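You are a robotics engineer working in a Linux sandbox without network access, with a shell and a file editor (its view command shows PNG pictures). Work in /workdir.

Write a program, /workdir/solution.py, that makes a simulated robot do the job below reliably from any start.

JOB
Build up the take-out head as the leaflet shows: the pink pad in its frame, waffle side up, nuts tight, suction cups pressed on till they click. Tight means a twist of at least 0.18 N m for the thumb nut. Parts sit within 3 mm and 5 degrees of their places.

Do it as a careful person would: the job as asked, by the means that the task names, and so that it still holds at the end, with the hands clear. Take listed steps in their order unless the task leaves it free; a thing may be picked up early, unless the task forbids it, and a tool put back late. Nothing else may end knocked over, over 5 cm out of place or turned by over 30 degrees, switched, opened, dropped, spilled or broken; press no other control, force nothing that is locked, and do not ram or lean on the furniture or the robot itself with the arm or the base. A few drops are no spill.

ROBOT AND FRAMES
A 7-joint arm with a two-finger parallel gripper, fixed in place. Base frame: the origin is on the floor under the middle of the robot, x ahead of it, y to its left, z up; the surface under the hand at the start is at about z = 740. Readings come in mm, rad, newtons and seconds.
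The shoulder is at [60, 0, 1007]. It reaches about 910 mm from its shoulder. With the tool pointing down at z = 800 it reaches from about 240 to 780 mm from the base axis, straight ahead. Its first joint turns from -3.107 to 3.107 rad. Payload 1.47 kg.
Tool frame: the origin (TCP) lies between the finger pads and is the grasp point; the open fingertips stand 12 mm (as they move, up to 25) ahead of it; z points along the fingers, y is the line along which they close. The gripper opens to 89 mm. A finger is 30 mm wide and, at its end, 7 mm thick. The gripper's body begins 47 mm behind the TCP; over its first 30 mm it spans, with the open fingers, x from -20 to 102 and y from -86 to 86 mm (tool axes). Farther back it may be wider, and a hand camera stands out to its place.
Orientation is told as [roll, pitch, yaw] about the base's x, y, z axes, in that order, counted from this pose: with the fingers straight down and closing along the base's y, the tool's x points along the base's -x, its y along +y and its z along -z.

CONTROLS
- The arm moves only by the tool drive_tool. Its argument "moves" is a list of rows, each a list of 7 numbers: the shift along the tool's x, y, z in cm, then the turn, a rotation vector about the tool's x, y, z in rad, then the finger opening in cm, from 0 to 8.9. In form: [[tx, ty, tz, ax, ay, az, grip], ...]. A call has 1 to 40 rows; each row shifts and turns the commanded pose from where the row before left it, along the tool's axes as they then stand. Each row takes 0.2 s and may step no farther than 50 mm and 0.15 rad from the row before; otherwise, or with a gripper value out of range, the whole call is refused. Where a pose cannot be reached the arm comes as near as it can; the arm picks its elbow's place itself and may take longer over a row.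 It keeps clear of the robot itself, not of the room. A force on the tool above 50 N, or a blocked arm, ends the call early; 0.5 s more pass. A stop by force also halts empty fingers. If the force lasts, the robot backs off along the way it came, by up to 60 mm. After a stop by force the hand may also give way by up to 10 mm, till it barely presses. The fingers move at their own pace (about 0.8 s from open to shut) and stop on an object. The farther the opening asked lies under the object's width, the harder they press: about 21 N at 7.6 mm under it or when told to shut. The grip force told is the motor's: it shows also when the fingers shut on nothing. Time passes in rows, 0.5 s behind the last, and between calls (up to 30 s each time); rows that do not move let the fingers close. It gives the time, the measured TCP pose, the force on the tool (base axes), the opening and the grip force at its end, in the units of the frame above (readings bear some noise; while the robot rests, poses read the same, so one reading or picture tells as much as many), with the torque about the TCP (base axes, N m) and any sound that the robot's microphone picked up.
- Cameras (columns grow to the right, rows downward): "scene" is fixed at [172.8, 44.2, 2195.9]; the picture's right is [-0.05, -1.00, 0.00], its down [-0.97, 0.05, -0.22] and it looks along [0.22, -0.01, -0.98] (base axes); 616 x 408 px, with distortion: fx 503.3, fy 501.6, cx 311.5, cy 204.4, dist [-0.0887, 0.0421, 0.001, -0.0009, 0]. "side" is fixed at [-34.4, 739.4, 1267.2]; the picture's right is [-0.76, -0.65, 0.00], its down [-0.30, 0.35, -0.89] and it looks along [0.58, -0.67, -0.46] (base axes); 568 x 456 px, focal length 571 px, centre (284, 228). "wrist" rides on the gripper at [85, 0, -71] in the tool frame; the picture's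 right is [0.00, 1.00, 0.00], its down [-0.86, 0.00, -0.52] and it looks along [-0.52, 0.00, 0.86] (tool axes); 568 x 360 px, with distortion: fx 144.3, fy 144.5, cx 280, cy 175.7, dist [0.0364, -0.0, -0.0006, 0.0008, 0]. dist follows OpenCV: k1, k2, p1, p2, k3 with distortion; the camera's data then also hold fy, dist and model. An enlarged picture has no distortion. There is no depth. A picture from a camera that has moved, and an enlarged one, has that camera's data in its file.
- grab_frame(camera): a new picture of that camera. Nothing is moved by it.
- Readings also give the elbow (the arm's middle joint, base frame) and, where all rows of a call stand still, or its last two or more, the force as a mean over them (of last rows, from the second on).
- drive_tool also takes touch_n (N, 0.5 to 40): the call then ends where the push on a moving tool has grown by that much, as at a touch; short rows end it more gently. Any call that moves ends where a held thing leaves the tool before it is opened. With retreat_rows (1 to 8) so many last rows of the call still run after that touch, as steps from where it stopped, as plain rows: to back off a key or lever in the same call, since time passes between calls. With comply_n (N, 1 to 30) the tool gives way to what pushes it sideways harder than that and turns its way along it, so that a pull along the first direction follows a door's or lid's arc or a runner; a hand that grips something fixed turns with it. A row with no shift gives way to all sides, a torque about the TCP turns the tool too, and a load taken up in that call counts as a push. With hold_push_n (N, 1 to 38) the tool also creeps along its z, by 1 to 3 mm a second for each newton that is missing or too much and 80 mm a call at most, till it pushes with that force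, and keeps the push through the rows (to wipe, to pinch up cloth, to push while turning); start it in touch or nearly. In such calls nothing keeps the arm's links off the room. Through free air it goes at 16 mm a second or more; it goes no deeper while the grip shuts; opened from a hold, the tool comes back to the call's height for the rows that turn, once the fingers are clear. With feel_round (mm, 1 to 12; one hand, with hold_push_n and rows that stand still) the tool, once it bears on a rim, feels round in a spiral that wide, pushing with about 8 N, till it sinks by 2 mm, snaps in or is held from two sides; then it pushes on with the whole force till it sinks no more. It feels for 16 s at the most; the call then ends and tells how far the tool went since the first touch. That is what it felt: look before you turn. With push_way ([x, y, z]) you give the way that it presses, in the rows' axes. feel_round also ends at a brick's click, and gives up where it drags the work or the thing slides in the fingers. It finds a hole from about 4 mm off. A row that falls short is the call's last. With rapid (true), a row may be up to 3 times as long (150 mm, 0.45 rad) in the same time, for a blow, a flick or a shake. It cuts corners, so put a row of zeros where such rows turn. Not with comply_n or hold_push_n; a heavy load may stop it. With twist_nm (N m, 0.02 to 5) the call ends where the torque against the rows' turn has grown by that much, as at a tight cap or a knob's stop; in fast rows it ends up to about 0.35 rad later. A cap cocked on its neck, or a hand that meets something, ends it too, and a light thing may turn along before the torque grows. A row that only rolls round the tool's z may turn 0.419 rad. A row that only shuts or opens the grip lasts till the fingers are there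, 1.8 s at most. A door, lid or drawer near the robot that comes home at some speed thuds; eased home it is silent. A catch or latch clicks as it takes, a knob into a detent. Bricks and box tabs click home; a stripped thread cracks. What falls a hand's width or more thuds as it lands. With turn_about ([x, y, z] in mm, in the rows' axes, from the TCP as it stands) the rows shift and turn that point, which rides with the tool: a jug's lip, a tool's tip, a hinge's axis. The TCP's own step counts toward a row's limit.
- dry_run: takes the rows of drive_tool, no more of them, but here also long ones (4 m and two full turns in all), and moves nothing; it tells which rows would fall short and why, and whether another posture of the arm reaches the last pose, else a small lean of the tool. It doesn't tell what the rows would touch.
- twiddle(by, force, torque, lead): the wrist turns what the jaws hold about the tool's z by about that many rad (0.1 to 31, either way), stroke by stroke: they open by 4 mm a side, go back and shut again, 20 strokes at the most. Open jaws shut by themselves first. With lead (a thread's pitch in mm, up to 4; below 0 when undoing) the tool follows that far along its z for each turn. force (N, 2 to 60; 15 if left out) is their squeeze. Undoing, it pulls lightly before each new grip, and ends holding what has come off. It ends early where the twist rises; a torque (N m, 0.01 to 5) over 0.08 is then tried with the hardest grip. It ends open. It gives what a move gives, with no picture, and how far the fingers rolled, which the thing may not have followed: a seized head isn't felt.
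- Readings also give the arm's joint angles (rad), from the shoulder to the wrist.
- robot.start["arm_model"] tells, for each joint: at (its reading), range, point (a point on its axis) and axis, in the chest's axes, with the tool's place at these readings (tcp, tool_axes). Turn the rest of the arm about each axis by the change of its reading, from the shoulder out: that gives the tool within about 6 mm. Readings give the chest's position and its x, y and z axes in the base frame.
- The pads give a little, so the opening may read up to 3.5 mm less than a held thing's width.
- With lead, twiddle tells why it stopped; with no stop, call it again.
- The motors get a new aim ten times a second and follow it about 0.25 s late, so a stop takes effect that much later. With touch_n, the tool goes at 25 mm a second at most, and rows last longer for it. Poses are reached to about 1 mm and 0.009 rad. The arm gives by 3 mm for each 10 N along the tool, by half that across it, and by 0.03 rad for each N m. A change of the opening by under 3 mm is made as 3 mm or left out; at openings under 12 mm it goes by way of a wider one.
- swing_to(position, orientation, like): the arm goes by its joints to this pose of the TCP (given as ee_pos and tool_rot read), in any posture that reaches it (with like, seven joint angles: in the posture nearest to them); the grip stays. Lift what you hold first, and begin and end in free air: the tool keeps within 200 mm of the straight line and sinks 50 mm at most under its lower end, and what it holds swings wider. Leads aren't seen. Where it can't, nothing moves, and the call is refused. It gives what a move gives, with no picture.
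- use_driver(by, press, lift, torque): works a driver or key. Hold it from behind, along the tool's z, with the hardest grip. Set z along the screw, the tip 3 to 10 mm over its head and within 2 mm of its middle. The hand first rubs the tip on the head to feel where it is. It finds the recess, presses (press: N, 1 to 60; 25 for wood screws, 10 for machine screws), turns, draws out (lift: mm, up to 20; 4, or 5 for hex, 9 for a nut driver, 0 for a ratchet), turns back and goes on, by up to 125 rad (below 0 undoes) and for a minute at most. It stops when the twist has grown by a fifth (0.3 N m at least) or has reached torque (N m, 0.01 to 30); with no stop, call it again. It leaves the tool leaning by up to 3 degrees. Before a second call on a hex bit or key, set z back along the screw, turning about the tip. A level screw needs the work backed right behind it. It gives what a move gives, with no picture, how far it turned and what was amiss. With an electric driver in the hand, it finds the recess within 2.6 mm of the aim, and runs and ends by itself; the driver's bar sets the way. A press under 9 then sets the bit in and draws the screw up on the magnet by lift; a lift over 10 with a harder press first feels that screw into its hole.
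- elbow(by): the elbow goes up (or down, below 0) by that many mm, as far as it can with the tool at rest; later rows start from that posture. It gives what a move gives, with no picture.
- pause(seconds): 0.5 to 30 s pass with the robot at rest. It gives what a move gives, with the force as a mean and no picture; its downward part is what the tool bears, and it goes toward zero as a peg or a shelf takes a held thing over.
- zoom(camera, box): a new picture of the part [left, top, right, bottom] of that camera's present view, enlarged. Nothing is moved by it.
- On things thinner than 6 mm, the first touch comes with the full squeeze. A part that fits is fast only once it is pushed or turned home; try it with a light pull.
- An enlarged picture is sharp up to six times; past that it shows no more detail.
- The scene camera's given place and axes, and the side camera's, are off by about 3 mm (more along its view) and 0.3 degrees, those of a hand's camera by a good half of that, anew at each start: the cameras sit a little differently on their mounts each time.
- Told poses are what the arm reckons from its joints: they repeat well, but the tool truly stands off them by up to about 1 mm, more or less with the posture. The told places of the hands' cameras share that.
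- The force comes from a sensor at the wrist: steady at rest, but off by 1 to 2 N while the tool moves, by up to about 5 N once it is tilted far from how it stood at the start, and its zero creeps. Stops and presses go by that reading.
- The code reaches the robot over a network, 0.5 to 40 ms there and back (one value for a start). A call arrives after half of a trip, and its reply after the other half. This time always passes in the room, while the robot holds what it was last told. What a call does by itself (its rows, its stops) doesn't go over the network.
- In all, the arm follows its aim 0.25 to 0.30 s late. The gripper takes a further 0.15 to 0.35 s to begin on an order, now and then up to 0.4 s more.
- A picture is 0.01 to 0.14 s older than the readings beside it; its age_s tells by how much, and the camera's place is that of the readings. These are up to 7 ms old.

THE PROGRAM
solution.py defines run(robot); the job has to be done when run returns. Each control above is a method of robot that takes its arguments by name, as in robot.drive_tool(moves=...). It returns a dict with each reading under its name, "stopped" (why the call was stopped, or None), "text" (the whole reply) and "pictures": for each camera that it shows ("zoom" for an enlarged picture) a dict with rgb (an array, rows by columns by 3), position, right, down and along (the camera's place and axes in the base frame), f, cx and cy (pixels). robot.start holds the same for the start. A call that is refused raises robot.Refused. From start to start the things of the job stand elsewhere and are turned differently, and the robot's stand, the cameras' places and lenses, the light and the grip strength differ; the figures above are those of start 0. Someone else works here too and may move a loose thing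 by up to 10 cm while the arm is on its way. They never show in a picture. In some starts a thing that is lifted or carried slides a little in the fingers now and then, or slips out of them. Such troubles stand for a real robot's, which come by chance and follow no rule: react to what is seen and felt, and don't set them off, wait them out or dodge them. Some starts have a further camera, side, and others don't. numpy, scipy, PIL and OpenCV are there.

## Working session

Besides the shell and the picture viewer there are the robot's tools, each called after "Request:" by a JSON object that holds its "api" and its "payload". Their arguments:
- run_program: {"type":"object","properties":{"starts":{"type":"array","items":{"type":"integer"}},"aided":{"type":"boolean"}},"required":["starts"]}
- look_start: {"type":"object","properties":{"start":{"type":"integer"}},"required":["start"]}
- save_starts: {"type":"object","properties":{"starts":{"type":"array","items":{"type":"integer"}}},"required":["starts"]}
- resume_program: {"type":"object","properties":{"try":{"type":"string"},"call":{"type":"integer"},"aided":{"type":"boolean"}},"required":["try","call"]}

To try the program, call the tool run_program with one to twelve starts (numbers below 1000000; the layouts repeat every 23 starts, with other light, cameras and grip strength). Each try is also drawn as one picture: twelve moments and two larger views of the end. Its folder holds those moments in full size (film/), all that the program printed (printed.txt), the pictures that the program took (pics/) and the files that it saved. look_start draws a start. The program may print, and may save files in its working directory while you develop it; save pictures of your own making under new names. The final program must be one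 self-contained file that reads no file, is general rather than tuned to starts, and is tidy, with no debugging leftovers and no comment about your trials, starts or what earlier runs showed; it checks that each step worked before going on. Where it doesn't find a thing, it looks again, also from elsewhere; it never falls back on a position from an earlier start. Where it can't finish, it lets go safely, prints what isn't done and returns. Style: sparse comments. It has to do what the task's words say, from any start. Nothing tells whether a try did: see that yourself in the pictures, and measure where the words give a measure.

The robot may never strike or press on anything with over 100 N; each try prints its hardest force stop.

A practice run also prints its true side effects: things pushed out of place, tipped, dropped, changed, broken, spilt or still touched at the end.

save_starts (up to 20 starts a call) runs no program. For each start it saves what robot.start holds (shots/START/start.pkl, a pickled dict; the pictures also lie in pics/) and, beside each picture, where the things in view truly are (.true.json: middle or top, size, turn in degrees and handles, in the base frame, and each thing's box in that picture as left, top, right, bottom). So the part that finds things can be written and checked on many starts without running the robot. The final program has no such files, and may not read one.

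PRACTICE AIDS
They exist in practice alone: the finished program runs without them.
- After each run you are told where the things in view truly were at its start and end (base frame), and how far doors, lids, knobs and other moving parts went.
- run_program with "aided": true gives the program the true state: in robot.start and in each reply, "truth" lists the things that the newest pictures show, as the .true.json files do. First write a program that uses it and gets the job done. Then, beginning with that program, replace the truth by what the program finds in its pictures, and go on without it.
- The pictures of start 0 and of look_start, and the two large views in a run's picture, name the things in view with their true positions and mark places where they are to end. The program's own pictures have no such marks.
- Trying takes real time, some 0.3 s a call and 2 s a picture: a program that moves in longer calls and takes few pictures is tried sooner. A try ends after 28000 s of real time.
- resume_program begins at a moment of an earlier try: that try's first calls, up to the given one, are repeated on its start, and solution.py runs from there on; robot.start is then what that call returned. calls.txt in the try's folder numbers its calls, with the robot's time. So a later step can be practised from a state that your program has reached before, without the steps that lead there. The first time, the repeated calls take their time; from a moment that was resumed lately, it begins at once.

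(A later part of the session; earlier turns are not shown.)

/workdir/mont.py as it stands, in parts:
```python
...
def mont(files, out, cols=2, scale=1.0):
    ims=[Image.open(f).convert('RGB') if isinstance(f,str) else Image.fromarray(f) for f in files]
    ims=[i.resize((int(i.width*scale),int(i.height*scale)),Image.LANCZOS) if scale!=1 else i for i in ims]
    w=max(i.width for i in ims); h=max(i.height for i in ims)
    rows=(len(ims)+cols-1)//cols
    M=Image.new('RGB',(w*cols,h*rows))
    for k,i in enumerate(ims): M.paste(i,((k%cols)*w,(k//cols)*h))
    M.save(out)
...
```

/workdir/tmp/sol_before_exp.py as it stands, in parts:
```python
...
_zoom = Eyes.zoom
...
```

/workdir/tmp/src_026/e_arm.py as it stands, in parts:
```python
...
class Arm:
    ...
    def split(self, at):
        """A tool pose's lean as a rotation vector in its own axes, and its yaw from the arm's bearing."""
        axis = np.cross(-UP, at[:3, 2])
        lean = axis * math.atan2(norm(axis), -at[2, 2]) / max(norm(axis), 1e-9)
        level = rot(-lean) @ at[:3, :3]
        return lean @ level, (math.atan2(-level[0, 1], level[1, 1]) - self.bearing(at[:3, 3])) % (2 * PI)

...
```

Request:
{"api": "run_program", "payload": {"starts": [12,13,14,15,16,17,18,19,20,21,22,35]}}

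```text
start 12: the program ran to its end; ended at 1131 s after 707 calls; force stops 0; side effects: none; picture: runs/026_start12/film.png
truly, at the start (base frame, mm): backing plate middle [403.0, 285.0, 746.0], turned 38.0 degrees; pink waffle pad middle [604.0, 410.0, 753.0], turned -50.0 degrees; pad frame middle [745.0, 225.0, 747.0], turned -91.0 degrees; cup arm middle [802.0, -185.0, 759.0], turned 34.0 degrees; cup arm middle [558.0, -24.0, 759.0], turned 141.0 degrees; thumb nut middle [724.0, -121.0, 749.0], turned 8.0 degrees; suction cup middle [537.0, 275.0, 751.0], turned -49.0 degrees; thumb nut middle [586.0, -160.0, 749.0], turned 166.0 degrees; suction cup middle [467.0, 174.0, 751.0], turned 76.0 degrees; thumb nut middle [651.0, -155.0, 749.0], turned 11.0 degrees; suction cup middle [500.0, 112.0, 751.0], turned 114.0 degrees; thumb nut middle [748.0, 102.0, 749.0], turned 91.0 degrees; suction cup middle [730.0, 0.0, 751.0], turned 19.0 degrees
truly, at the end (base frame, mm): backing plate middle [620.0, 170.0, 778.0], turned 90.0 degrees; pink waffle pad middle [620.0, 170.0, 793.0], turned -90.0 degrees; pad frame middle [620.0, 170.0, 791.0], turned -90.0 degrees; cup arm middle [620.0, 278.0, 787.0], turned 90.0 degrees; cup arm middle [620.0, 62.0, 787.0], turned 90.0 degrees; thumb nut middle [620.0, 223.0, 807.0], turned -16.0 degrees; suction cup middle [572.0, 278.0, 809.0], turned -160.0 degrees; thumb nut middle [620.0, 278.0, 791.0], turned -176.0 degrees; suction cup middle [668.0, 278.0, 809.0], turned 75.0 degrees; thumb nut middle [620.0, 62.0, 791.0], turned 19.0 degrees; suction cup middle [572.0, 62.0, 809.0], turned 99.0 degrees; thumb nut middle [620.0, 117.0, 807.0], turned 75.0 degrees; suction cup middle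 [668.0, 62.0, 809.0], turned 7.0 degrees
Trouble: the thumb nut slipped out of the fingers.
Trouble: the suction cup slipped out of the fingers.
The take-out head is built.

start 13: the program ran to its end; ended at 1048 s after 646 calls; force stops 0; side effects: none; picture: runs/026_start13/film.png
truly, at the start (base frame, mm): backing plate middle [390.0, 295.0, 746.0], turned -90.0 degrees; pink waffle pad middle [743.0, 265.0, 753.0], turned -27.0 degrees; pad frame middle [709.0, 401.0, 747.0], turned -61.0 degrees; cup arm middle [692.0, -33.0, 759.0], turned 83.0 degrees; cup arm middle [549.0, 18.0, 759.0], turned -78.0 degrees; thumb nut middle [536.0, -72.0, 749.0], turned -168.0 degrees; suction cup middle [750.0, -102.0, 751.0], turned -177.0 degrees; thumb nut middle [623.0, -283.0, 749.0], turned 14.0 degrees; suction cup middle [567.0, -126.0, 751.0], turned -63.0 degrees; thumb nut middle [478.0, -161.0, 749.0], turned 150.0 degrees; suction cup middle [458.0, 178.0, 751.0], turned 60.0 degrees; thumb nut middle [741.0, 118.0, 749.0], turned 31.0 degrees; suction cup middle [642.0, -119.0, 751.0], turned -124.0 degrees
truly, at the end (base frame, mm): backing plate middle [620.0, 220.0, 778.0], turned -90.0 degrees; pink waffle pad middle [620.0, 220.0, 793.0], turned -90.0 degrees; pad frame middle [620.0, 220.0, 791.0], turned -90.0 degrees; cup arm middle [621.0, 328.0, 787.0], turned 90.0 degrees; cup arm middle [621.0, 112.0, 787.0], turned -90.0 degrees; thumb nut middle [620.0, 273.0, 807.0], turned 169.0 degrees; suction cup middle [669.0, 112.0, 809.0], turned -163.0 degrees; thumb nut middle [620.0, 328.0, 791.0], turned 53.0 degrees; suction cup middle [573.0, 328.0, 809.0], turned -17.0 degrees; thumb nut middle [620.0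, 112.0, 791.0], turned 157.0 degrees; suction cup middle [573.0, 112.0, 809.0], turned 29.0 degrees; thumb nut middle [620.0, 167.0, 807.0], turned 22.0 degrees; suction cup middle [669.0, 328.0, 809.0], turned -124.0 degrees
The take-out head is built.

start 14: the program ran to its end; ended at 1039 s after 653 calls; force stops 0; side effects: none; picture: runs/026_start14/film.png
truly, at the start (base frame, mm): backing plate middle [574.0, 433.0, 746.0], turned 0.0 degrees; pink waffle pad middle [603.0, 558.0, 753.0], turned 94.0 degrees; pad frame middle [752.0, 470.0, 747.0], turned 71.0 degrees; cup arm middle [481.0, 249.0, 759.0], turned 4.0 degrees; cup arm middle [692.0, 98.0, 759.0], turned 179.0 degrees; thumb nut middle [571.0, 99.0, 749.0], turned 154.0 degrees; suction cup middle [694.0, -234.0, 751.0], turned -163.0 degrees; thumb nut middle [785.0, -152.0, 749.0], turned 50.0 degrees; suction cup middle [448.0, 15.0, 751.0], turned 94.0 degrees; thumb nut middle [435.0, -104.0, 749.0], turned -128.0 degrees; suction cup middle [764.0, 100.0, 751.0], turned 85.0 degrees; thumb nut middle [532.0, 147.0, 749.0], turned 90.0 degrees; suction cup middle [332.0, 212.0, 751.0], turned -126.0 degrees
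truly, at the end (base frame, mm): backing plate middle [620.0, 270.0, 778.0], turned 90.0 degrees; pink waffle pad middle [620.0, 270.0, 793.0], turned 90.0 degrees; pad frame middle [621.0, 269.0, 791.0], turned 90.0 degrees; cup arm middle [621.0, 162.0, 787.0], turned -90.0 degrees; cup arm middle [621.0, 378.0, 787.0], turned 90.0 degrees; thumb nut middle [620.0, 323.0, 807.0], turned 100.0 degrees; suction cup middle [669.0, 378.0, 809.0], turned -28.0 degrees; thumb nut middle [620.0, 378.0, 791.0], turned 70.0 degrees; suction cup middle [573.0, 162.0, 809.0], turned 93.0 degrees; thumb nut middle [620.0, 162.0, 791.0], turned -122.0 degrees; suction cup middle [669.0, 162.0, 809.0], turned 84.0 degrees; thumb nut middle [620.0, 217.0, 807.0], turned 64.0 degrees; suction cup middle [573.0, 378.0, 809.0], turned -156.0 degrees
The take-out head is built.

start 15: the program ran to its end; ended at 1140 s after 667 calls; force stops 0; side effects: none; picture: runs/026_start15/film.png
truly, at the start (base frame, mm): backing plate middle [495.0, 506.0, 746.0], turned 56.0 degrees; pink waffle pad middle [514.0, 378.0, 753.0], turned -6.0 degrees; pad frame middle [677.0, 431.0, 747.0], turned 130.0 degrees; cup arm middle [707.0, 246.0, 759.0], turned -173.0 degrees; cup arm middle [418.0, 102.0, 759.0], turned 14.0 degrees; thumb nut middle [746.0, -81.0, 749.0], turned 150.0 degrees; suction cup middle [459.0, 227.0, 751.0], turned -55.0 degrees; thumb nut middle [844.0, -134.0, 749.0], turned 170.0 degrees; suction cup middle [496.0, 90.0, 751.0], turned 136.0 degrees; thumb nut middle [645.0, -287.0, 749.0], turned -28.0 degrees; suction cup middle [671.0, 104.0, 751.0], turned -37.0 degrees; thumb nut middle [549.0, -258.0, 749.0], turned -62.0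 degrees; suction cup middle [689.0, -93.0, 751.0], turned 154.0 degrees
truly, at the end (base frame, mm): backing plate middle [620.0, 220.0, 778.0], turned 90.0 degrees; pink waffle pad middle [620.0, 220.0, 793.0], turned -90.0 degrees; pad frame middle [620.0, 220.0, 791.0], turned 90.0 degrees; cup arm middle [621.0, 328.0, 787.0], turned 90.0 degrees; cup arm middle [620.0, 112.0, 787.0], turned -90.0 degrees; thumb nut middle [620.0, 167.0, 807.0], turned 156.0 degrees; suction cup middle [573.0, 328.0, 809.0], turned -55.0 degrees; thumb nut middle [620.0, 273.0, 807.0], turned -137.0 degrees; suction cup middle [572.0, 112.0, 809.0], turned 137.0 degrees; thumb nut middle [620.0, 328.0, 791.0], turned 6.0 degrees; suction cup middle [668.0, 112.0, 809.0], turned -18.0 degrees; thumb nut middle [620.0, 112.0, 791.0], turned -44.0 degrees; suction cup middle [669.0, 328.0, 809.0], turned -177.0 degrees
Trouble: the pad wasn't where it had been.
The take-out head is built.

start 16: the program ran to its end; ended at 1080 s after 649 calls; force stops 0; side effects: none; picture: runs/026_start16/film.png
truly, at the start (base frame, mm): backing plate middle [540.0, 345.0, 746.0], turned 105.0 degrees; pink waffle pad middle [673.0, 383.0, 753.0], turned -18.0 degrees; pad frame middle [541.0, 492.0, 747.0], turned -142.0 degrees; cup arm middle [651.0, 31.0, 759.0], turned -17.0 degrees; cup arm middle [631.0, -178.0, 759.0], turned 89.0 degrees; thumb nut middle [533.0, -4.0, 749.0], turned 134.0 degrees; suction cup middle [527.0, 215.0, 751.0], turned 144.0 degrees; thumb nut middle [512.0, 126.0, 749.0], turned -23.0 degrees; suction cup middle [460.0, 5.0, 751.0], turned 172.0 degrees; thumb nut middle [772.0, 133.0, 749.0], turned -101.0 degrees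; suction cup middle [584.0, -294.0, 751.0], turned -180.0 degrees; thumb nut middle [852.0, -161.0, 749.0], turned -17.0 degrees; suction cup middle [484.0, 71.0, 751.0], turned 11.0 degrees
truly, at the end (base frame, mm): backing plate middle [621.0, 220.0, 778.0], turned 90.0 degrees; pink waffle pad middle [620.0, 220.0, 793.0], turned -90.0 degrees; pad frame middle [621.0, 220.0, 791.0], turned -90.0 degrees; cup arm middle [621.0, 328.0, 787.0], turned 90.0 degrees; cup arm middle [621.0, 112.0, 787.0], turned 90.0 degrees; thumb nut middle [620.0, 112.0, 791.0], turned 122.0 degrees; suction cup middle [669.0, 112.0, 809.0], turned 99.0 degrees; thumb nut middle [620.0, 167.0, 807.0], turned -52.0 degrees; suction cup middle [669.0, 328.0, 809.0], turned -174.0 degrees; thumb nut middle [620.0, 273.0, 807.0], turned 168.0 degrees; suction cup middle [573.0, 328.0, 809.0], turned -135.0 degrees; thumb nut middle [620.0, 328.0, 791.0], turned -32.0 degrees; suction cup middle [573.0, 112.0, 809.0], turned -19.0 degrees
Trouble: the cup arm slipped out of the fingers.
The take-out head is built.

start 17: the program ran to its end; ended at 1180 s after 708 calls; force stops 0; side effects: none; picture: runs/026_start17/film.png
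truly, at the start (base frame, mm): backing plate middle [540.0, 446.0, 746.0], turned -4.0 degrees; pink waffle pad middle [677.0, 505.0, 753.0], turned -18.0 degrees; pad frame middle [776.0, 447.0, 747.0], turned 107.0 degrees; cup arm middle [558.0, -225.0, 759.0], turned 27.0 degrees; cup arm middle [418.0, 238.0, 759.0], turned -115.0 degrees; thumb nut middle [810.0, -50.0, 749.0], turned 107.0 degrees; suction cup middle [485.0, 63.0, 751.0], turned -125.0 degrees; thumb nut middle [490.0, -7.0, 749.0], turned -173.0 degrees; suction cup middle [759.0, -81.0, 751.0], turned -166.0 degrees; thumb nut middle [617.0, -20.0, 749.0], turned 85.0 degrees; suction cup middle [687.0, 63.0, 751.0], turned -12.0 degrees; thumb nut middle [548.0, 181.0, 749.0], turned 170.0 degrees; suction cup middle [538.0, -130.0, 751.0], turned 55.0 degrees
truly, at the end (base frame, mm): backing plate middle [670.0, 270.0, 778.0], turned -90.0 degrees; pink waffle pad middle [670.0, 270.0, 793.0], turned -90.0 degrees; pad frame middle [670.0, 270.0, 791.0], turned 90.0 degrees; cup arm middle [670.0, 378.0, 787.0], turned -90.0 degrees; cup arm middle [670.0, 162.0, 787.0], turned 90.0 degrees; thumb nut middle [670.0, 378.0, 791.0], turned 110.0 degrees; suction cup middle [622.0, 378.0, 809.0], turned -110.0 degrees; thumb nut middle [670.0, 162.0, 791.0], turned 179.0 degrees; suction cup middle [718.0, 162.0, 809.0], turned -151.0 degrees; thumb nut middle [670.0, 323.0, 807.0], turned 46.0 degrees; suction cup middle [622.0, 162.0, 809.0], turned -28.0 degrees; thumb nut middle [670.0, 217.0, 807.0], turned 146.0 degrees; suction cup middle [718.0, 378.0, 809.0], turned 41.0 degrees
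Trouble: the cup arm slipped out of the fingers.
The take-out head is built.

start 18: the program ran to its end; ended at 1028 s after 637 calls; force stops 0; side effects: none; picture: runs/026_start18/film.png
truly, at the start (base frame, mm): backing plate middle [447.0, 395.0, 746.0], turned -126.0 degrees; pink waffle pad middle [528.0, 172.0, 753.0], turned 51.0 degrees; pad frame middle [736.0, 428.0, 747.0], turned -19.0 degrees; cup arm middle [558.0, -266.0, 759.0], turned -150.0 degrees; cup arm middle [490.0, 74.0, 759.0], turned 113.0 degrees; thumb nut middle [690.0, -148.0, 749.0], turned 154.0 degrees; suction cup middle [776.0, 180.0, 751.0], turned 128.0 degrees; thumb nut middle [795.0, -225.0, 749.0], turned -49.0 degrees; suction cup middle [731.0, -27.0, 751.0], turned 132.0 degrees; thumb nut middle [666.0, -275.0, 749.0], turned 166.0 degrees; suction cup middle [585.0, -76.0, 751.0], turned 169.0 degrees; thumb nut middle [698.0, -83.0, 749.0], turned 161.0 degrees; suction cup middle [743.0, -137.0, 751.0], turned 151.0 degrees
truly, at the end (base frame, mm): backing plate middle [670.0, 70.0, 778.0], turned -90.0 degrees; pink waffle pad middle [671.0, 70.0, 793.0], turned 90.0 degrees; pad frame middle [670.0, 70.0, 791.0], turned -90.0 degrees; cup arm middle [671.0, 178.0, 787.0], turned -90.0 degrees; cup arm middle [671.0, -38.0, 787.0], turned 90.0 degrees; thumb nut middle [670.0, 123.0, 807.0], turned 131.0 degrees; suction cup middle [719.0, 178.0, 809.0], turned 129.0 degrees; thumb nut middle [670.0, -38.0, 791.0], turned -56.0 degrees; suction cup middle [623.0, 178.0, 809.0], turned 149.0 degrees; thumb nut middle [670.0, 178.0, 791.0], turned -169.0 degrees; suction cup middle [623.0, -38.0, 809.0], turned -177.0 degrees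; thumb nut middle [670.0, 17.0, 807.0], turned 138.0 degrees; suction cup middle [719.0, -38.0, 809.0], turned 165.0 degrees
The take-out head is built.

start 19: the program ran to its end; ended at 1044 s after 625 calls; force stops 0; side effects: none; picture: runs/026_start19/film.png
truly, at the start (base frame, mm): backing plate middle [404.0, 476.0, 746.0], turned -33.0 degrees; pink waffle pad middle [727.0, 395.0, 753.0], turned 114.0 degrees; pad frame middle [634.0, 552.0, 747.0], turned 40.0 degrees; cup arm middle [608.0, -14.0, 759.0], turned 46.0 degrees; cup arm middle [456.0, 322.0, 759.0], turned -23.0 degrees; thumb nut middle [450.0, -87.0, 749.0], turned 83.0 degrees; suction cup middle [524.0, 344.0, 751.0], turned -78.0 degrees; thumb nut middle [688.0, 87.0, 749.0], turned 169.0 degrees; suction cup middle [538.0, 77.0, 751.0], turned 59.0 degrees; thumb nut middle [719.0, -29.0, 749.0], turned 61.0 degrees; suction cup middle [410.0, 11.0, 751.0], turned -84.0 degrees; thumb nut middle [640.0, -104.0, 749.0], turned -63.0 degrees; suction cup middle [747.0, 104.0, 751.0], turned 94.0 degrees
truly, at the end (base frame, mm): backing plate middle [620.0, 270.0, 778.0], turned -90.0 degrees; pink waffle pad middle [621.0, 270.0, 793.0], turned 90.0 degrees; pad frame middle [621.0, 270.0, 791.0], turned 90.0 degrees; cup arm middle [621.0, 162.0, 787.0], turned -90.0 degrees; cup arm middle [621.0, 378.0, 787.0], turned -90.0 degrees; thumb nut middle [620.0, 378.0, 791.0], turned 103.0 degrees; suction cup middle [573.0, 378.0, 809.0], turned -77.0 degrees; thumb nut middle [620.0, 217.0, 807.0], turned 158.0 degrees; suction cup middle [573.0, 162.0, 809.0], turned 76.0 degrees; thumb nut middle [620.0, 323.0, 807.0], turned 18.0 degrees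; suction cup middle [669.0, 378.0, 809.0], turned 37.0 degrees; thumb nut middle [620.0, 162.0, 791.0], turned -58.0 degrees; suction cup middle [669.0, 162.0, 809.0], turned 109.0 degrees
Trouble: the suction cup wasn't where it had been.
The take-out head is built.

start 20: the program ran to its end; ended at 927 s after 598 calls; force stops 0; side effects: none; picture: runs/026_start20/film.png
truly, at the start (base frame, mm): backing plate middle [470.0, 361.0, 746.0], turned 157.0 degrees; pink waffle pad middle [714.0, 325.0, 753.0], turned 146.0 degrees; pad frame middle [501.0, 535.0, 747.0], turned -67.0 degrees; cup arm middle [805.0, -113.0, 759.0], turned -104.0 degrees; cup arm middle [467.0, 82.0, 759.0], turned -164.0 degrees; thumb nut middle [623.0, -208.0, 749.0], turned -27.0 degrees; suction cup middle [634.0, 381.0, 751.0], turned 74.0 degrees; thumb nut middle [746.0, 1.0, 749.0], turned -4.0 degrees; suction cup middle [804.0, -1.0, 751.0], turned -180.0 degrees; thumb nut middle [526.0, 148.0, 749.0], turned -32.0 degrees; suction cup middle [589.0, -102.0, 751.0], turned 142.0 degrees; thumb nut middle [717.0, 62.0, 749.0], turned 78.0 degrees; suction cup middle [655.0, -38.0, 751.0], turned -75.0 degrees
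truly, at the end (base frame, mm): backing plate middle [620.0, 220.0, 778.0], turned 90.0 degrees; pink waffle pad middle [620.0, 220.0, 793.0], turned 90.0 degrees; pad frame middle [620.0, 219.0, 791.0], turned -90.0 degrees; cup arm middle [620.0, 328.0, 787.0], turned -90.0 degrees; cup arm middle [620.0, 112.0, 787.0], turned 90.0 degrees; thumb nut middle [620.0, 328.0, 791.0], turned -11.0 degrees; suction cup middle [668.0, 328.0, 809.0], turned 73.0 degrees; thumb nut middle [620.0, 112.0, 791.0], turned -15.0 degrees; suction cup middle [668.0, 112.0, 809.0], turned -164.0 degrees; thumb nut middle [620.0, 167.0, 807.0], turned -55.0 degrees; suction cup middle [572.0, 328.0, 809.0], turned -158.0 degrees; thumb nut middle [620.0, 273.0, 807.0], turned 38.0 degrees; suction cup middle [572.0, 112.0, 809.0], turned -74.0 degrees
The take-out head is built.

start 21: the program ran to its end; ended at 934 s after 587 calls; force stops 0; side effects: none; picture: runs/026_start21/film.png
truly, at the start (base frame, mm): backing plate middle [716.0, 200.0, 746.0], turned 104.0 degrees; pink waffle pad middle [492.0, 300.0, 753.0], turned -60.0 degrees; pad frame middle [700.0, 370.0, 747.0], turned 153.0 degrees; cup arm middle [481.0, -53.0, 759.0], turned -134.0 degrees; cup arm middle [614.0, -244.0, 759.0], turned 35.0 degrees; thumb nut middle [649.0, -156.0, 749.0], turned -7.0 degrees; suction cup middle [512.0, 121.0, 751.0], turned -48.0 degrees; thumb nut middle [796.0, -203.0, 749.0], turned -99.0 degrees; suction cup middle [614.0, -105.0, 751.0], turned -93.0 degrees; thumb nut middle [671.0, -16.0, 749.0], turned 3.0 degrees; suction cup middle [450.0, 135.0, 751.0], turned 21.0 degrees; thumb nut middle [345.0, -190.0, 749.0], turned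 -173.0 degrees; suction cup middle [740.0, -262.0, 751.0], turned 163.0 degrees
truly, at the end (base frame, mm): backing plate middle [620.0, 120.0, 778.0], turned 90.0 degrees; pink waffle pad middle [621.0, 121.0, 793.0], turned -90.0 degrees; pad frame middle [620.0, 120.0, 791.0], turned -90.0 degrees; cup arm middle [620.0, 12.0, 787.0], turned -90.0 degrees; cup arm middle [621.0, 228.0, 787.0], turned 90.0 degrees; thumb nut middle [620.0, 173.0, 807.0], turned -33.0 degrees; suction cup middle [572.0, 12.0, 809.0], turned -63.0 degrees; thumb nut middle [620.0, 12.0, 791.0], turned -109.0 degrees; suction cup middle [668.0, 12.0, 809.0], turned -78.0 degrees; thumb nut middle [620.0, 67.0, 807.0], turned -97.0 degrees; suction cup middle [669.0, 228.0, 809.0], turned 5.0 degrees; thumb nut middle [620.0, 228.0, 791.0], turned -155.0 degrees; suction cup middle [573.0, 228.0, 809.0], turned -152.0 degrees
The take-out head is built.

start 22: the program ran to its end; ended at 1001 s after 638 calls; force stops 0; side effects: none; picture: runs/026_start22/film.png
truly, at the start (base frame, mm): backing plate middle [463.0, 396.0, 746.0], turned -62.0 degrees; pink waffle pad middle [734.0, 245.0, 753.0], turned -126.0 degrees; pad frame middle [696.0, 415.0, 747.0], turned 164.0 degrees; cup arm middle [396.0, -222.0, 759.0], turned -162.0 degrees; cup arm middle [675.0, -43.0, 759.0], turned -18.0 degrees; thumb nut middle [576.0, -310.0, 749.0], turned 3.0 degrees; suction cup middle [525.0, -174.0, 751.0], turned -36.0 degrees; thumb nut middle [868.0, -138.0, 749.0], turned -8.0 degrees; suction cup middle [451.0, -68.0, 751.0], turned -109.0 degrees; thumb nut middle [713.0, -195.0, 749.0], turned 39.0 degrees; suction cup middle [506.0, 130.0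, 751.0], turned 7.0 degrees; thumb nut middle [501.0, -60.0, 749.0], turned 18.0 degrees; suction cup middle [641.0, -202.0, 751.0], turned -42.0 degrees
truly, at the end (base frame, mm): backing plate middle [620.0, 120.0, 778.0], turned -90.0 degrees; pink waffle pad middle [620.0, 120.0, 793.0], turned -90.0 degrees; pad frame middle [621.0, 120.0, 791.0], turned 90.0 degrees; cup arm middle [621.0, 228.0, 787.0], turned -90.0 degrees; cup arm middle [620.0, 12.0, 787.0], turned -90.0 degrees; thumb nut middle [620.0, 228.0, 791.0], turned 25.0 degrees; suction cup middle [573.0, 228.0, 809.0], turned -7.0 degrees; thumb nut middle [620.0, 12.0, 791.0], turned -16.0 degrees; suction cup middle [669.0, 228.0, 809.0], turned -79.0 degrees; thumb nut middle [620.0, 173.0, 807.0], turned 16.0 degrees; suction cup middle [572.0, 12.0, 809.0], turned -23.0 degrees; thumb nut middle [620.0, 67.0, 807.0], turned -5.0 degrees; suction cup middle [668.0, 12.0, 809.0], turned -27.0 degrees
Trouble: the pad frame wasn't where it had been.
The take-out head is built.

start 35: the program ran to its end; ended at 943 s after 592 calls; force stops 0; side effects: none; picture: runs/026_start35/film.png
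truly, at the start (base frame, mm): backing plate middle [403.0, 285.0, 746.0], turned 38.0 degrees; pink waffle pad middle [604.0, 410.0, 753.0], turned -50.0 degrees; pad frame middle [745.0, 225.0, 747.0], turned -91.0 degrees; cup arm middle [802.0, -185.0, 759.0], turned 34.0 degrees; cup arm middle [558.0, -24.0, 759.0], turned 141.0 degrees; thumb nut middle [724.0, -121.0, 749.0], turned 8.0 degrees; suction cup middle [537.0, 275.0, 751.0], turned -49.0 degrees; thumb nut middle [586.0, -160.0, 749.0], turned 166.0 degrees; suction cup middle [467.0, 174.0, 751.0], turned 76.0 degrees; thumb nut middle [650.0, -155.0, 749.0], turned 11.0 degrees; suction cup middle [500.0, 111.0, 751.0], turned 114.0 degrees; thumb nut middle [748.0, 102.0, 749.0], turned 91.0 degrees; suction cup middle [730.0, 0.0, 751.0], turned 19.0 degrees
truly, at the end (base frame, mm): backing plate middle [620.0, 170.0, 778.0], turned 90.0 degrees; pink waffle pad middle [621.0, 170.0, 793.0], turned -90.0 degrees; pad frame middle [621.0, 170.0, 791.0], turned -90.0 degrees; cup arm middle [620.0, 278.0, 787.0], turned 90.0 degrees; cup arm middle [621.0, 62.0, 787.0], turned 90.0 degrees; thumb nut middle [620.0, 223.0, 807.0], turned -12.0 degrees; suction cup middle [668.0, 278.0, 809.0], turned -94.0 degrees; thumb nut middle [620.0, 278.0, 791.0], turned -173.0 degrees; suction cup middle [572.0, 278.0, 809.0], turned 75.0 degrees; thumb nut middle [620.0, 62.0, 791.0], turned 2.0 degrees; suction cup middle [573.0, 62.0, 809.0], turned 99.0 degrees; thumb nut middle [620.0, 117.0, 807.0], turned 82.0 degrees; suction cup middle [669.0, 62.0, 809.0], turned 19.0 degrees
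The take-out head is built.
```

```bash
cd /workdir; ls runs/026_start12 runs/026_start12/film; ls runs/026_start12/pics | tail -5; cat mont.py; head -c 600 runs/026_start12/calls.txt; tail -n 5 runs/026_start12/calls.txt | cut -c1-300
```

```text
runs/026_start12:
calls.txt
film
film.png
pics
printed.txt
solution.py

runs/026_start12/film:
00_0s.png
01_38s.png
02_89s.png
03_127s.png
04_193s.png
05_270s.png
06_375s.png
07_518s.png
08_715s.png
09_837s.png
10_980s.png
11_1131s.png
743_zoom.png
747_zoom.json
747_zoom.png
760_zoom.json
760_zoom.png
import sys
from PIL import Image
def mont(files, out, cols=2, scale=1.0):
    ims=[Image.open(f).convert('RGB') if isinstance(f,str) else Image.fromarray(f) for f in files]
    ims=[i.resize((int(i.width*scale),int(i.height*scale)),Image.LANCZOS) if scale!=1 else i for i in ims]
    w=max(i.width for i in ims); h=max(i.height for i in ims)
    rows=(len(ims)+cols-1)//cols
    M=Image.new('RGB',(w*cols,h*rows))
    for k,i in enumerate(ims): M.paste(i,((k%cols)*w,(k//cols)*h))
    M.save(out)
if __name__=='__main__':
    mont(sys.argv[4:],sys.argv[1],int(sys.argv[2]),float(sys.argv[3]))
1 1.2 s drive_tool
2 4.0 s drive_tool
3 5.2 s elbow
4 6.4 s drive_tool
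5 6.4 s zoom
6 6.5 s zoom
7 6.5 s zoom
8 6.6 s zoom
9 6.6 s zoom
10 6.7 s zoom
11 6.7 s zoom
12 6.8 s zoom
13 6.9 s zoom
14 6.9 s zoom
15 16.0 s drive_tool
16 17.2 s elbow
17 18.4 s drive_tool
18 18.4 s zoom
19 21.3 s drive_tool
20 22.1 s elbow
21 23.3 s drive_tool
22 23.4 s zoom
23 26.8 s drive_tool
24 28.0 s elbow
25 29.1 s drive_tool
26 29.2 s zoom
27 32.2 s drive_tool
28 33.3 s elbow
29 34.5 s drive_tool
30 34.6 s zoom
31 36.4 s drive_tool
32 37.5 s drive_tool
33 37.6 s zoom
34 43.4 s drive_tool
35 44.3 s elbow
36 45.5 703 1123.0 s drive_tool
704 1123.0 s zoom
705 1127.7 s drive_tool
706 1129.2 s elbow
707 1131.2 s drive_tool
```

View /workdir/runs/026_start12/film.png

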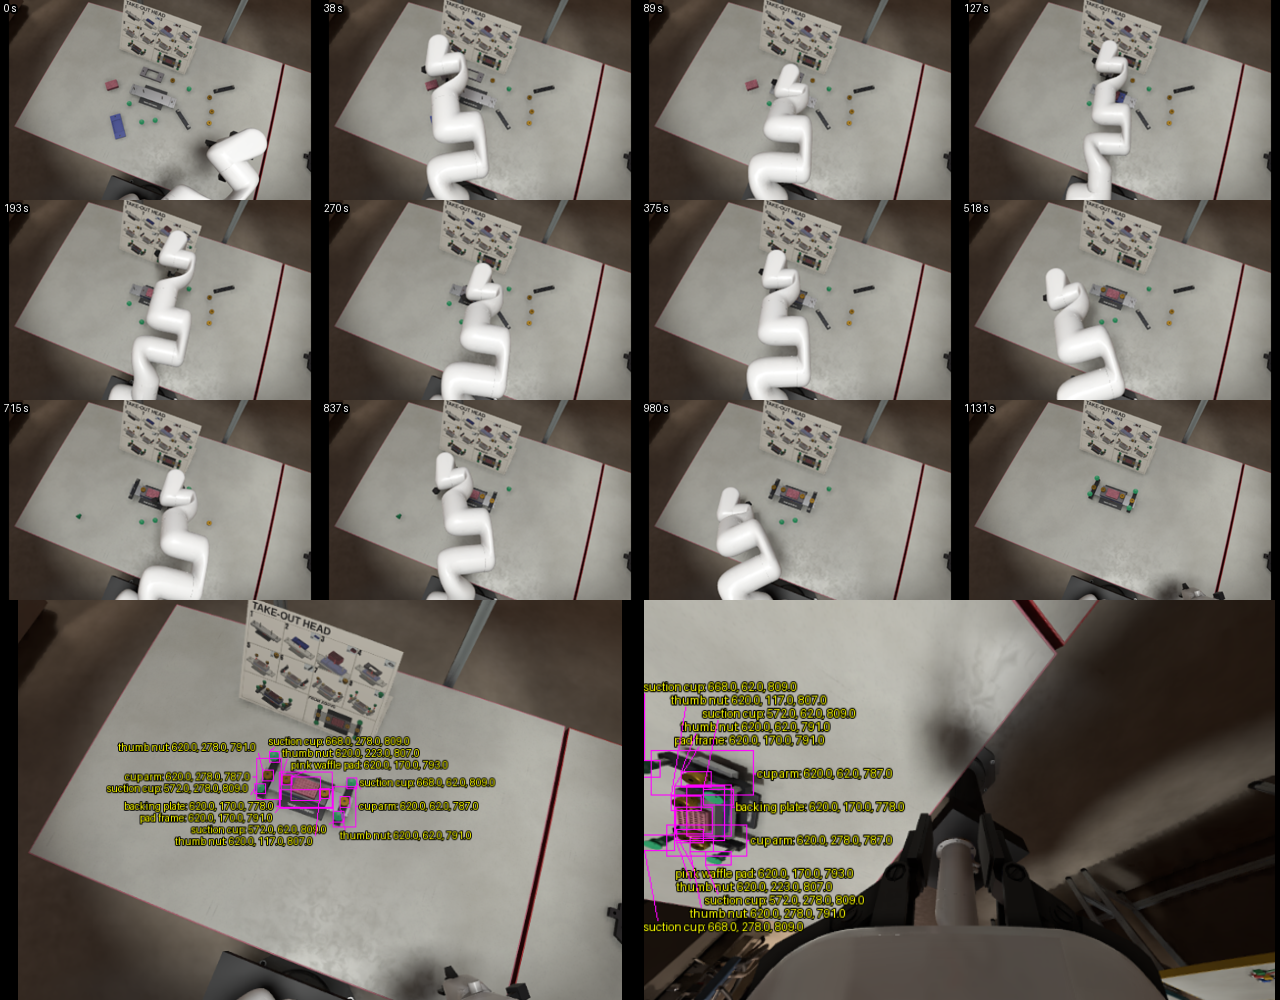

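```bash
cd /workdir && cat > t28.py <<'EOT'
import sys, glob, numpy as np, cv2
from PIL import Image
from mont import mont
run = sys.argv[1]
ims = []
for s in sys.argv[2:]:
    files = sorted(glob.glob(f'runs/{run}_start{s}/pics/*_zoom.png'), key=lambda f: int(f.split('/')[-1].split('_')[0]))
    best, pick = 0, files[-1]
    for f in files[len(files) * 2 // 3:]:
        im = np.array(Image.open(f).convert('RGB')).astype(np.float32)
        im /= np.median(im, axis=(0, 1)).clip(1) ** 0.5
        hsv = cv2.cvtColor(im / im.max(), cv2.COLOR_RGB2HSV)
        n = (((hsv[..., 0] - 315) % 360 < 50) & (hsv[..., 1] > .3) & (hsv[..., 2] > .15)).sum()
        if n > best: best, pick = n, f
    im = np.array(Image.open(pick).convert('RGB').resize((400, 254)))
    cv2.putText(im, s, (5, 22), 0, 0.8, (255, 255, 0), 2)
    ims.append(im)
mont(ims, 'tmp/a.png', 3)
EOT
python t28.py 026 12 13 14 15 16 17 18 19 20 21 22 35
```

```text
(no output)
```

View /workdir/tmp/a.png

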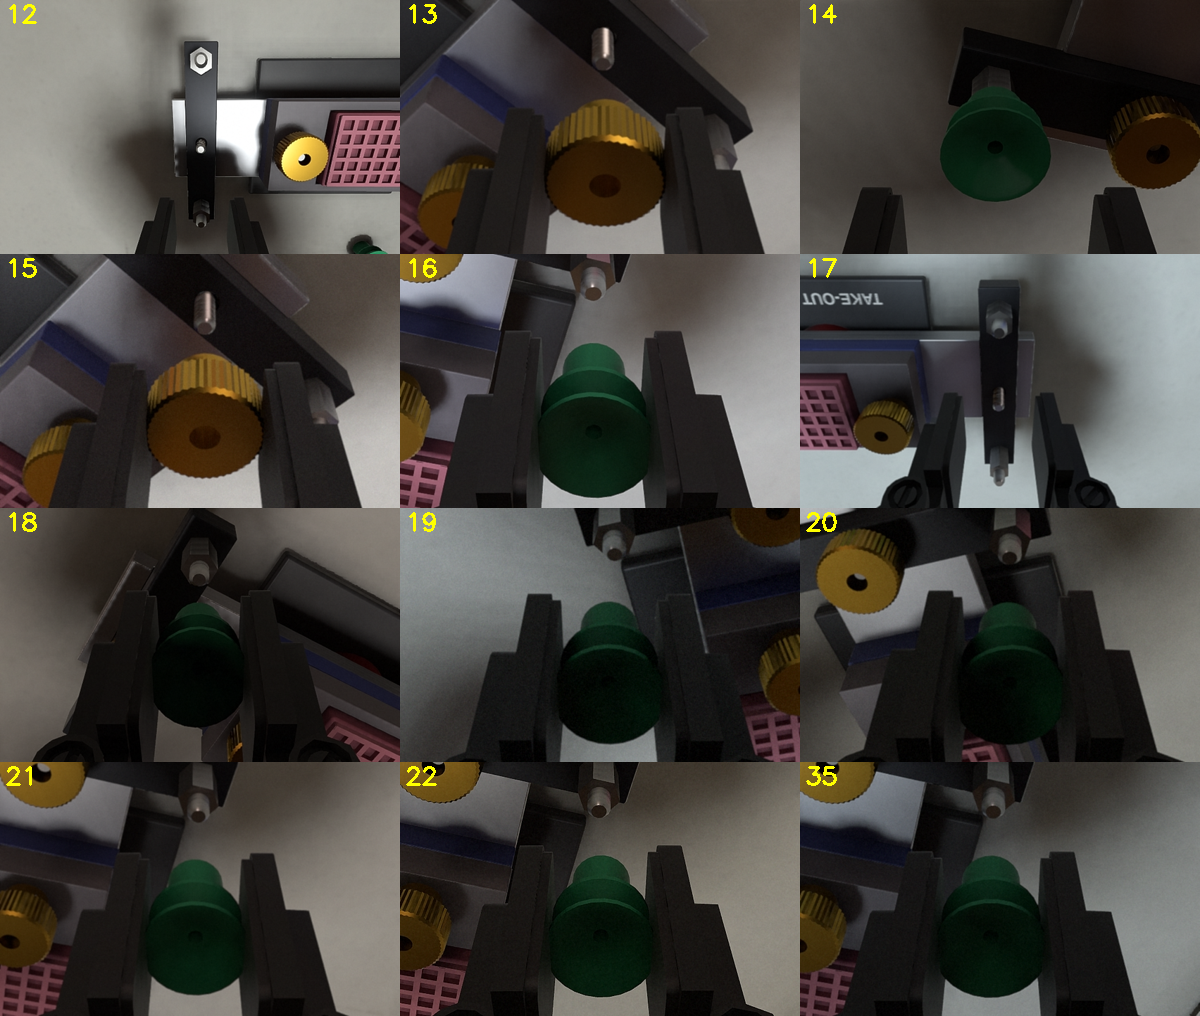

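```bash
cd /workdir && cat > t29.py <<'EOT'
import sys, glob, numpy as np, cv2
from PIL import Image
from mont import mont
ims = []
for s in ('13', '14'):
    files = sorted(glob.glob(f'runs/026_start{s}/pics/*_zoom.png'), key=lambda f: int(f.split('/')[-1].split('_')[0]))
    for f in files[29:35]:
        im = np.array(Image.open(f).convert('RGB').resize((330, 210)))
        cv2.putText(im, s + ' ' + f.split('/')[-1][:3], (5, 22), 0, 0.7, (255, 255, 0), 2)
        ims.append(im)
mont(ims, 'tmp/a.png', 3)
EOT
python t29.py; cat dbg.py | head -90; grep -n "TIGHTEN" runs/025_start24/log.txt | head
```

```text
import pickle as _pk, time as _tm
_LOG = open('log.txt', 'w', buffering=1)
_VIEWS = []
def _f(x):
    if isinstance(x, np.ndarray):
        if x.shape == (4, 4): return '[%.1f %.1f %.1f y%.3f l%.3f]' % (*x[:3, 3], yaw_of(x), min(lean_of(x), PI - lean_of(x)))
        return np.round(x, 2).tolist()
    if isinstance(x, (float, np.floating)): return round(float(x), 2)
    if isinstance(x, Thing): return '<%s %s>' % (x.kind.name, _f(x.at))
    if isinstance(x, Kind): return x.name
    if isinstance(x, Way): return 'Way(%s %s %s)' % (_f(x.tools[0]), x.opening, _f(x.parked))
    if isinstance(x, tuple): return '(' + ' '.join(str(_f(y)) for y in x) + ')'
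    if callable(x) or isinstance(x, (list, View, Plan)): return '.'
    return x
def dlog(*a):
    print(*[_f(x) for x in a], file=_LOG)
class Spy:
    def __init__(s, robot):
        s._r = robot; s.start = robot.start; s.Refused = robot.Refused; s.n = 0; s.p = 0
    def __getattr__(s, name):
        f = getattr(s._r, name)
        def call(**k):
            r = f(**k); s.n += 1
            if name in ('zoom', 'grab_frame'):
                dlog('  #%d' % s.n, name, k.get('camera'), 'pic', s.p); s.p += 1
            elif name != 'dry_run':
                opt = ' '.join('%s=%s' % (a, b) for a, b in k.items() if a not in ('moves', 'position', 'orientation', 'like'))
                stop = (r['stopped'] or '')
                stop = 'TOUCH' if "row's line" in stop else 'TWIST' if 'torque grew' in stop else stop[:150]
                dlog('  #%d' % s.n, name[:2], len(k.get('moves', [])), opt, 't%.0f' % r['time'], *r['ee_pos'], '|', *r['tool_rot'], 'F', *r['contact_force'], 'Mz', r['moment'][2], 'g', r['finger_gap'], r['gripper_force'], 'q3', r['joint angles'][2], stop, ('HEARD ' + str(r['heard'])) if 'heard' in r else '')
            return r
        return call
def _wrap(cls, name, pre=False):
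    f = getattr(cls, name)
    def g(self, *a, **k):
        if pre: dlog(name.upper(), *a)
        try: r = f(self, *a, **k)
        except Trouble as e:
            if name in ('lay', 'screw', 'plug', 'survey', 'clear_hand', 'find_lost') or name == 'clear' and a: dlog('TROUBLE in', name, str(e))
            raise
        if not pre: dlog(name.upper(), *[x for x in a[:2] if not isinstance(x, tuple)], '->', r)
        if name == 'calibrate': dlog('MOUNT', self.mount[:3, 3], rotvec(self.mount[:3, :3]) * 100)
        if name == 'update': dlog('LOOSE', *['%s%s(%.0f,%.0f,%.0f)' % ('*' * (t in r), t.kind.name.split()[-1], *t.at[:3, 3]) for t in self.loose])
        return r
    setattr(cls, name, g)
for _n in ('examine', 'in_hand', 'rub', 'tighten', 'lower', 'nut_height', 'find_head', 'find_leaflet', 'approach'):
    _wrap(Job, _n)
for _n in ('lay', 'screw', 'plug', 'survey', 'clear_hand', 'find_lost', 'pick', 'drag', 'fetch', 'set_down', 'insert', 'search', 'identify', 'clear', 'confirm'):
    _wrap(Job, _n, True)
_wrap(Eyes, 'calibrate'); _wrap(Bench, 'update')
_locate = locate
def locate(views, kind, place, solids):
    t = _tm.time(); r = _locate(views, kind, place, solids); dlog('LOCATE', len(views), r[0], 'up', r[0].at[2, :3], 'worth', r[1], 'cpu', _tm.time() - t); return r
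_zoom = Eyes.zoom
def _z(self, camera, low, high):
    v = _zoom(self, camera, low, high)
    _VIEWS.append(dict(at=v.at, arm=self.arm.at, gap=self.arm.gap, camera=camera)); _pk.dump(_VIEWS, open('views.pkl', 'wb'))
    return v
Eyes.zoom = _z
_run = run
def run(robot):
    _run(Spy(robot))
1024:TIGHTEN [619.4 -33.2 798.2 y1.570 l0.000] [619.4 -33.2 834.6 y2.141 l0.000] -> True
1141:TIGHTEN [619.6 72.8 798.2 y1.570 l0.000] [619.6 72.8 834.6 y2.329 l0.000] -> True
1330:TIGHTEN [619.4 -88.2 782.3 y1.570 l0.000] [619.4 -88.2 818.7 y2.044 l0.000] -> False
1352:TIGHTEN [619.4 -88.2 782.3 y1.570 l0.000] [619.4 -88.2 818.7 y2.044 l0.000] -> True
1466:TIGHTEN [619.7 127.8 782.3 y1.570 l0.000] [619.7 127.8 818.7 y2.424 l0.000] -> True
```

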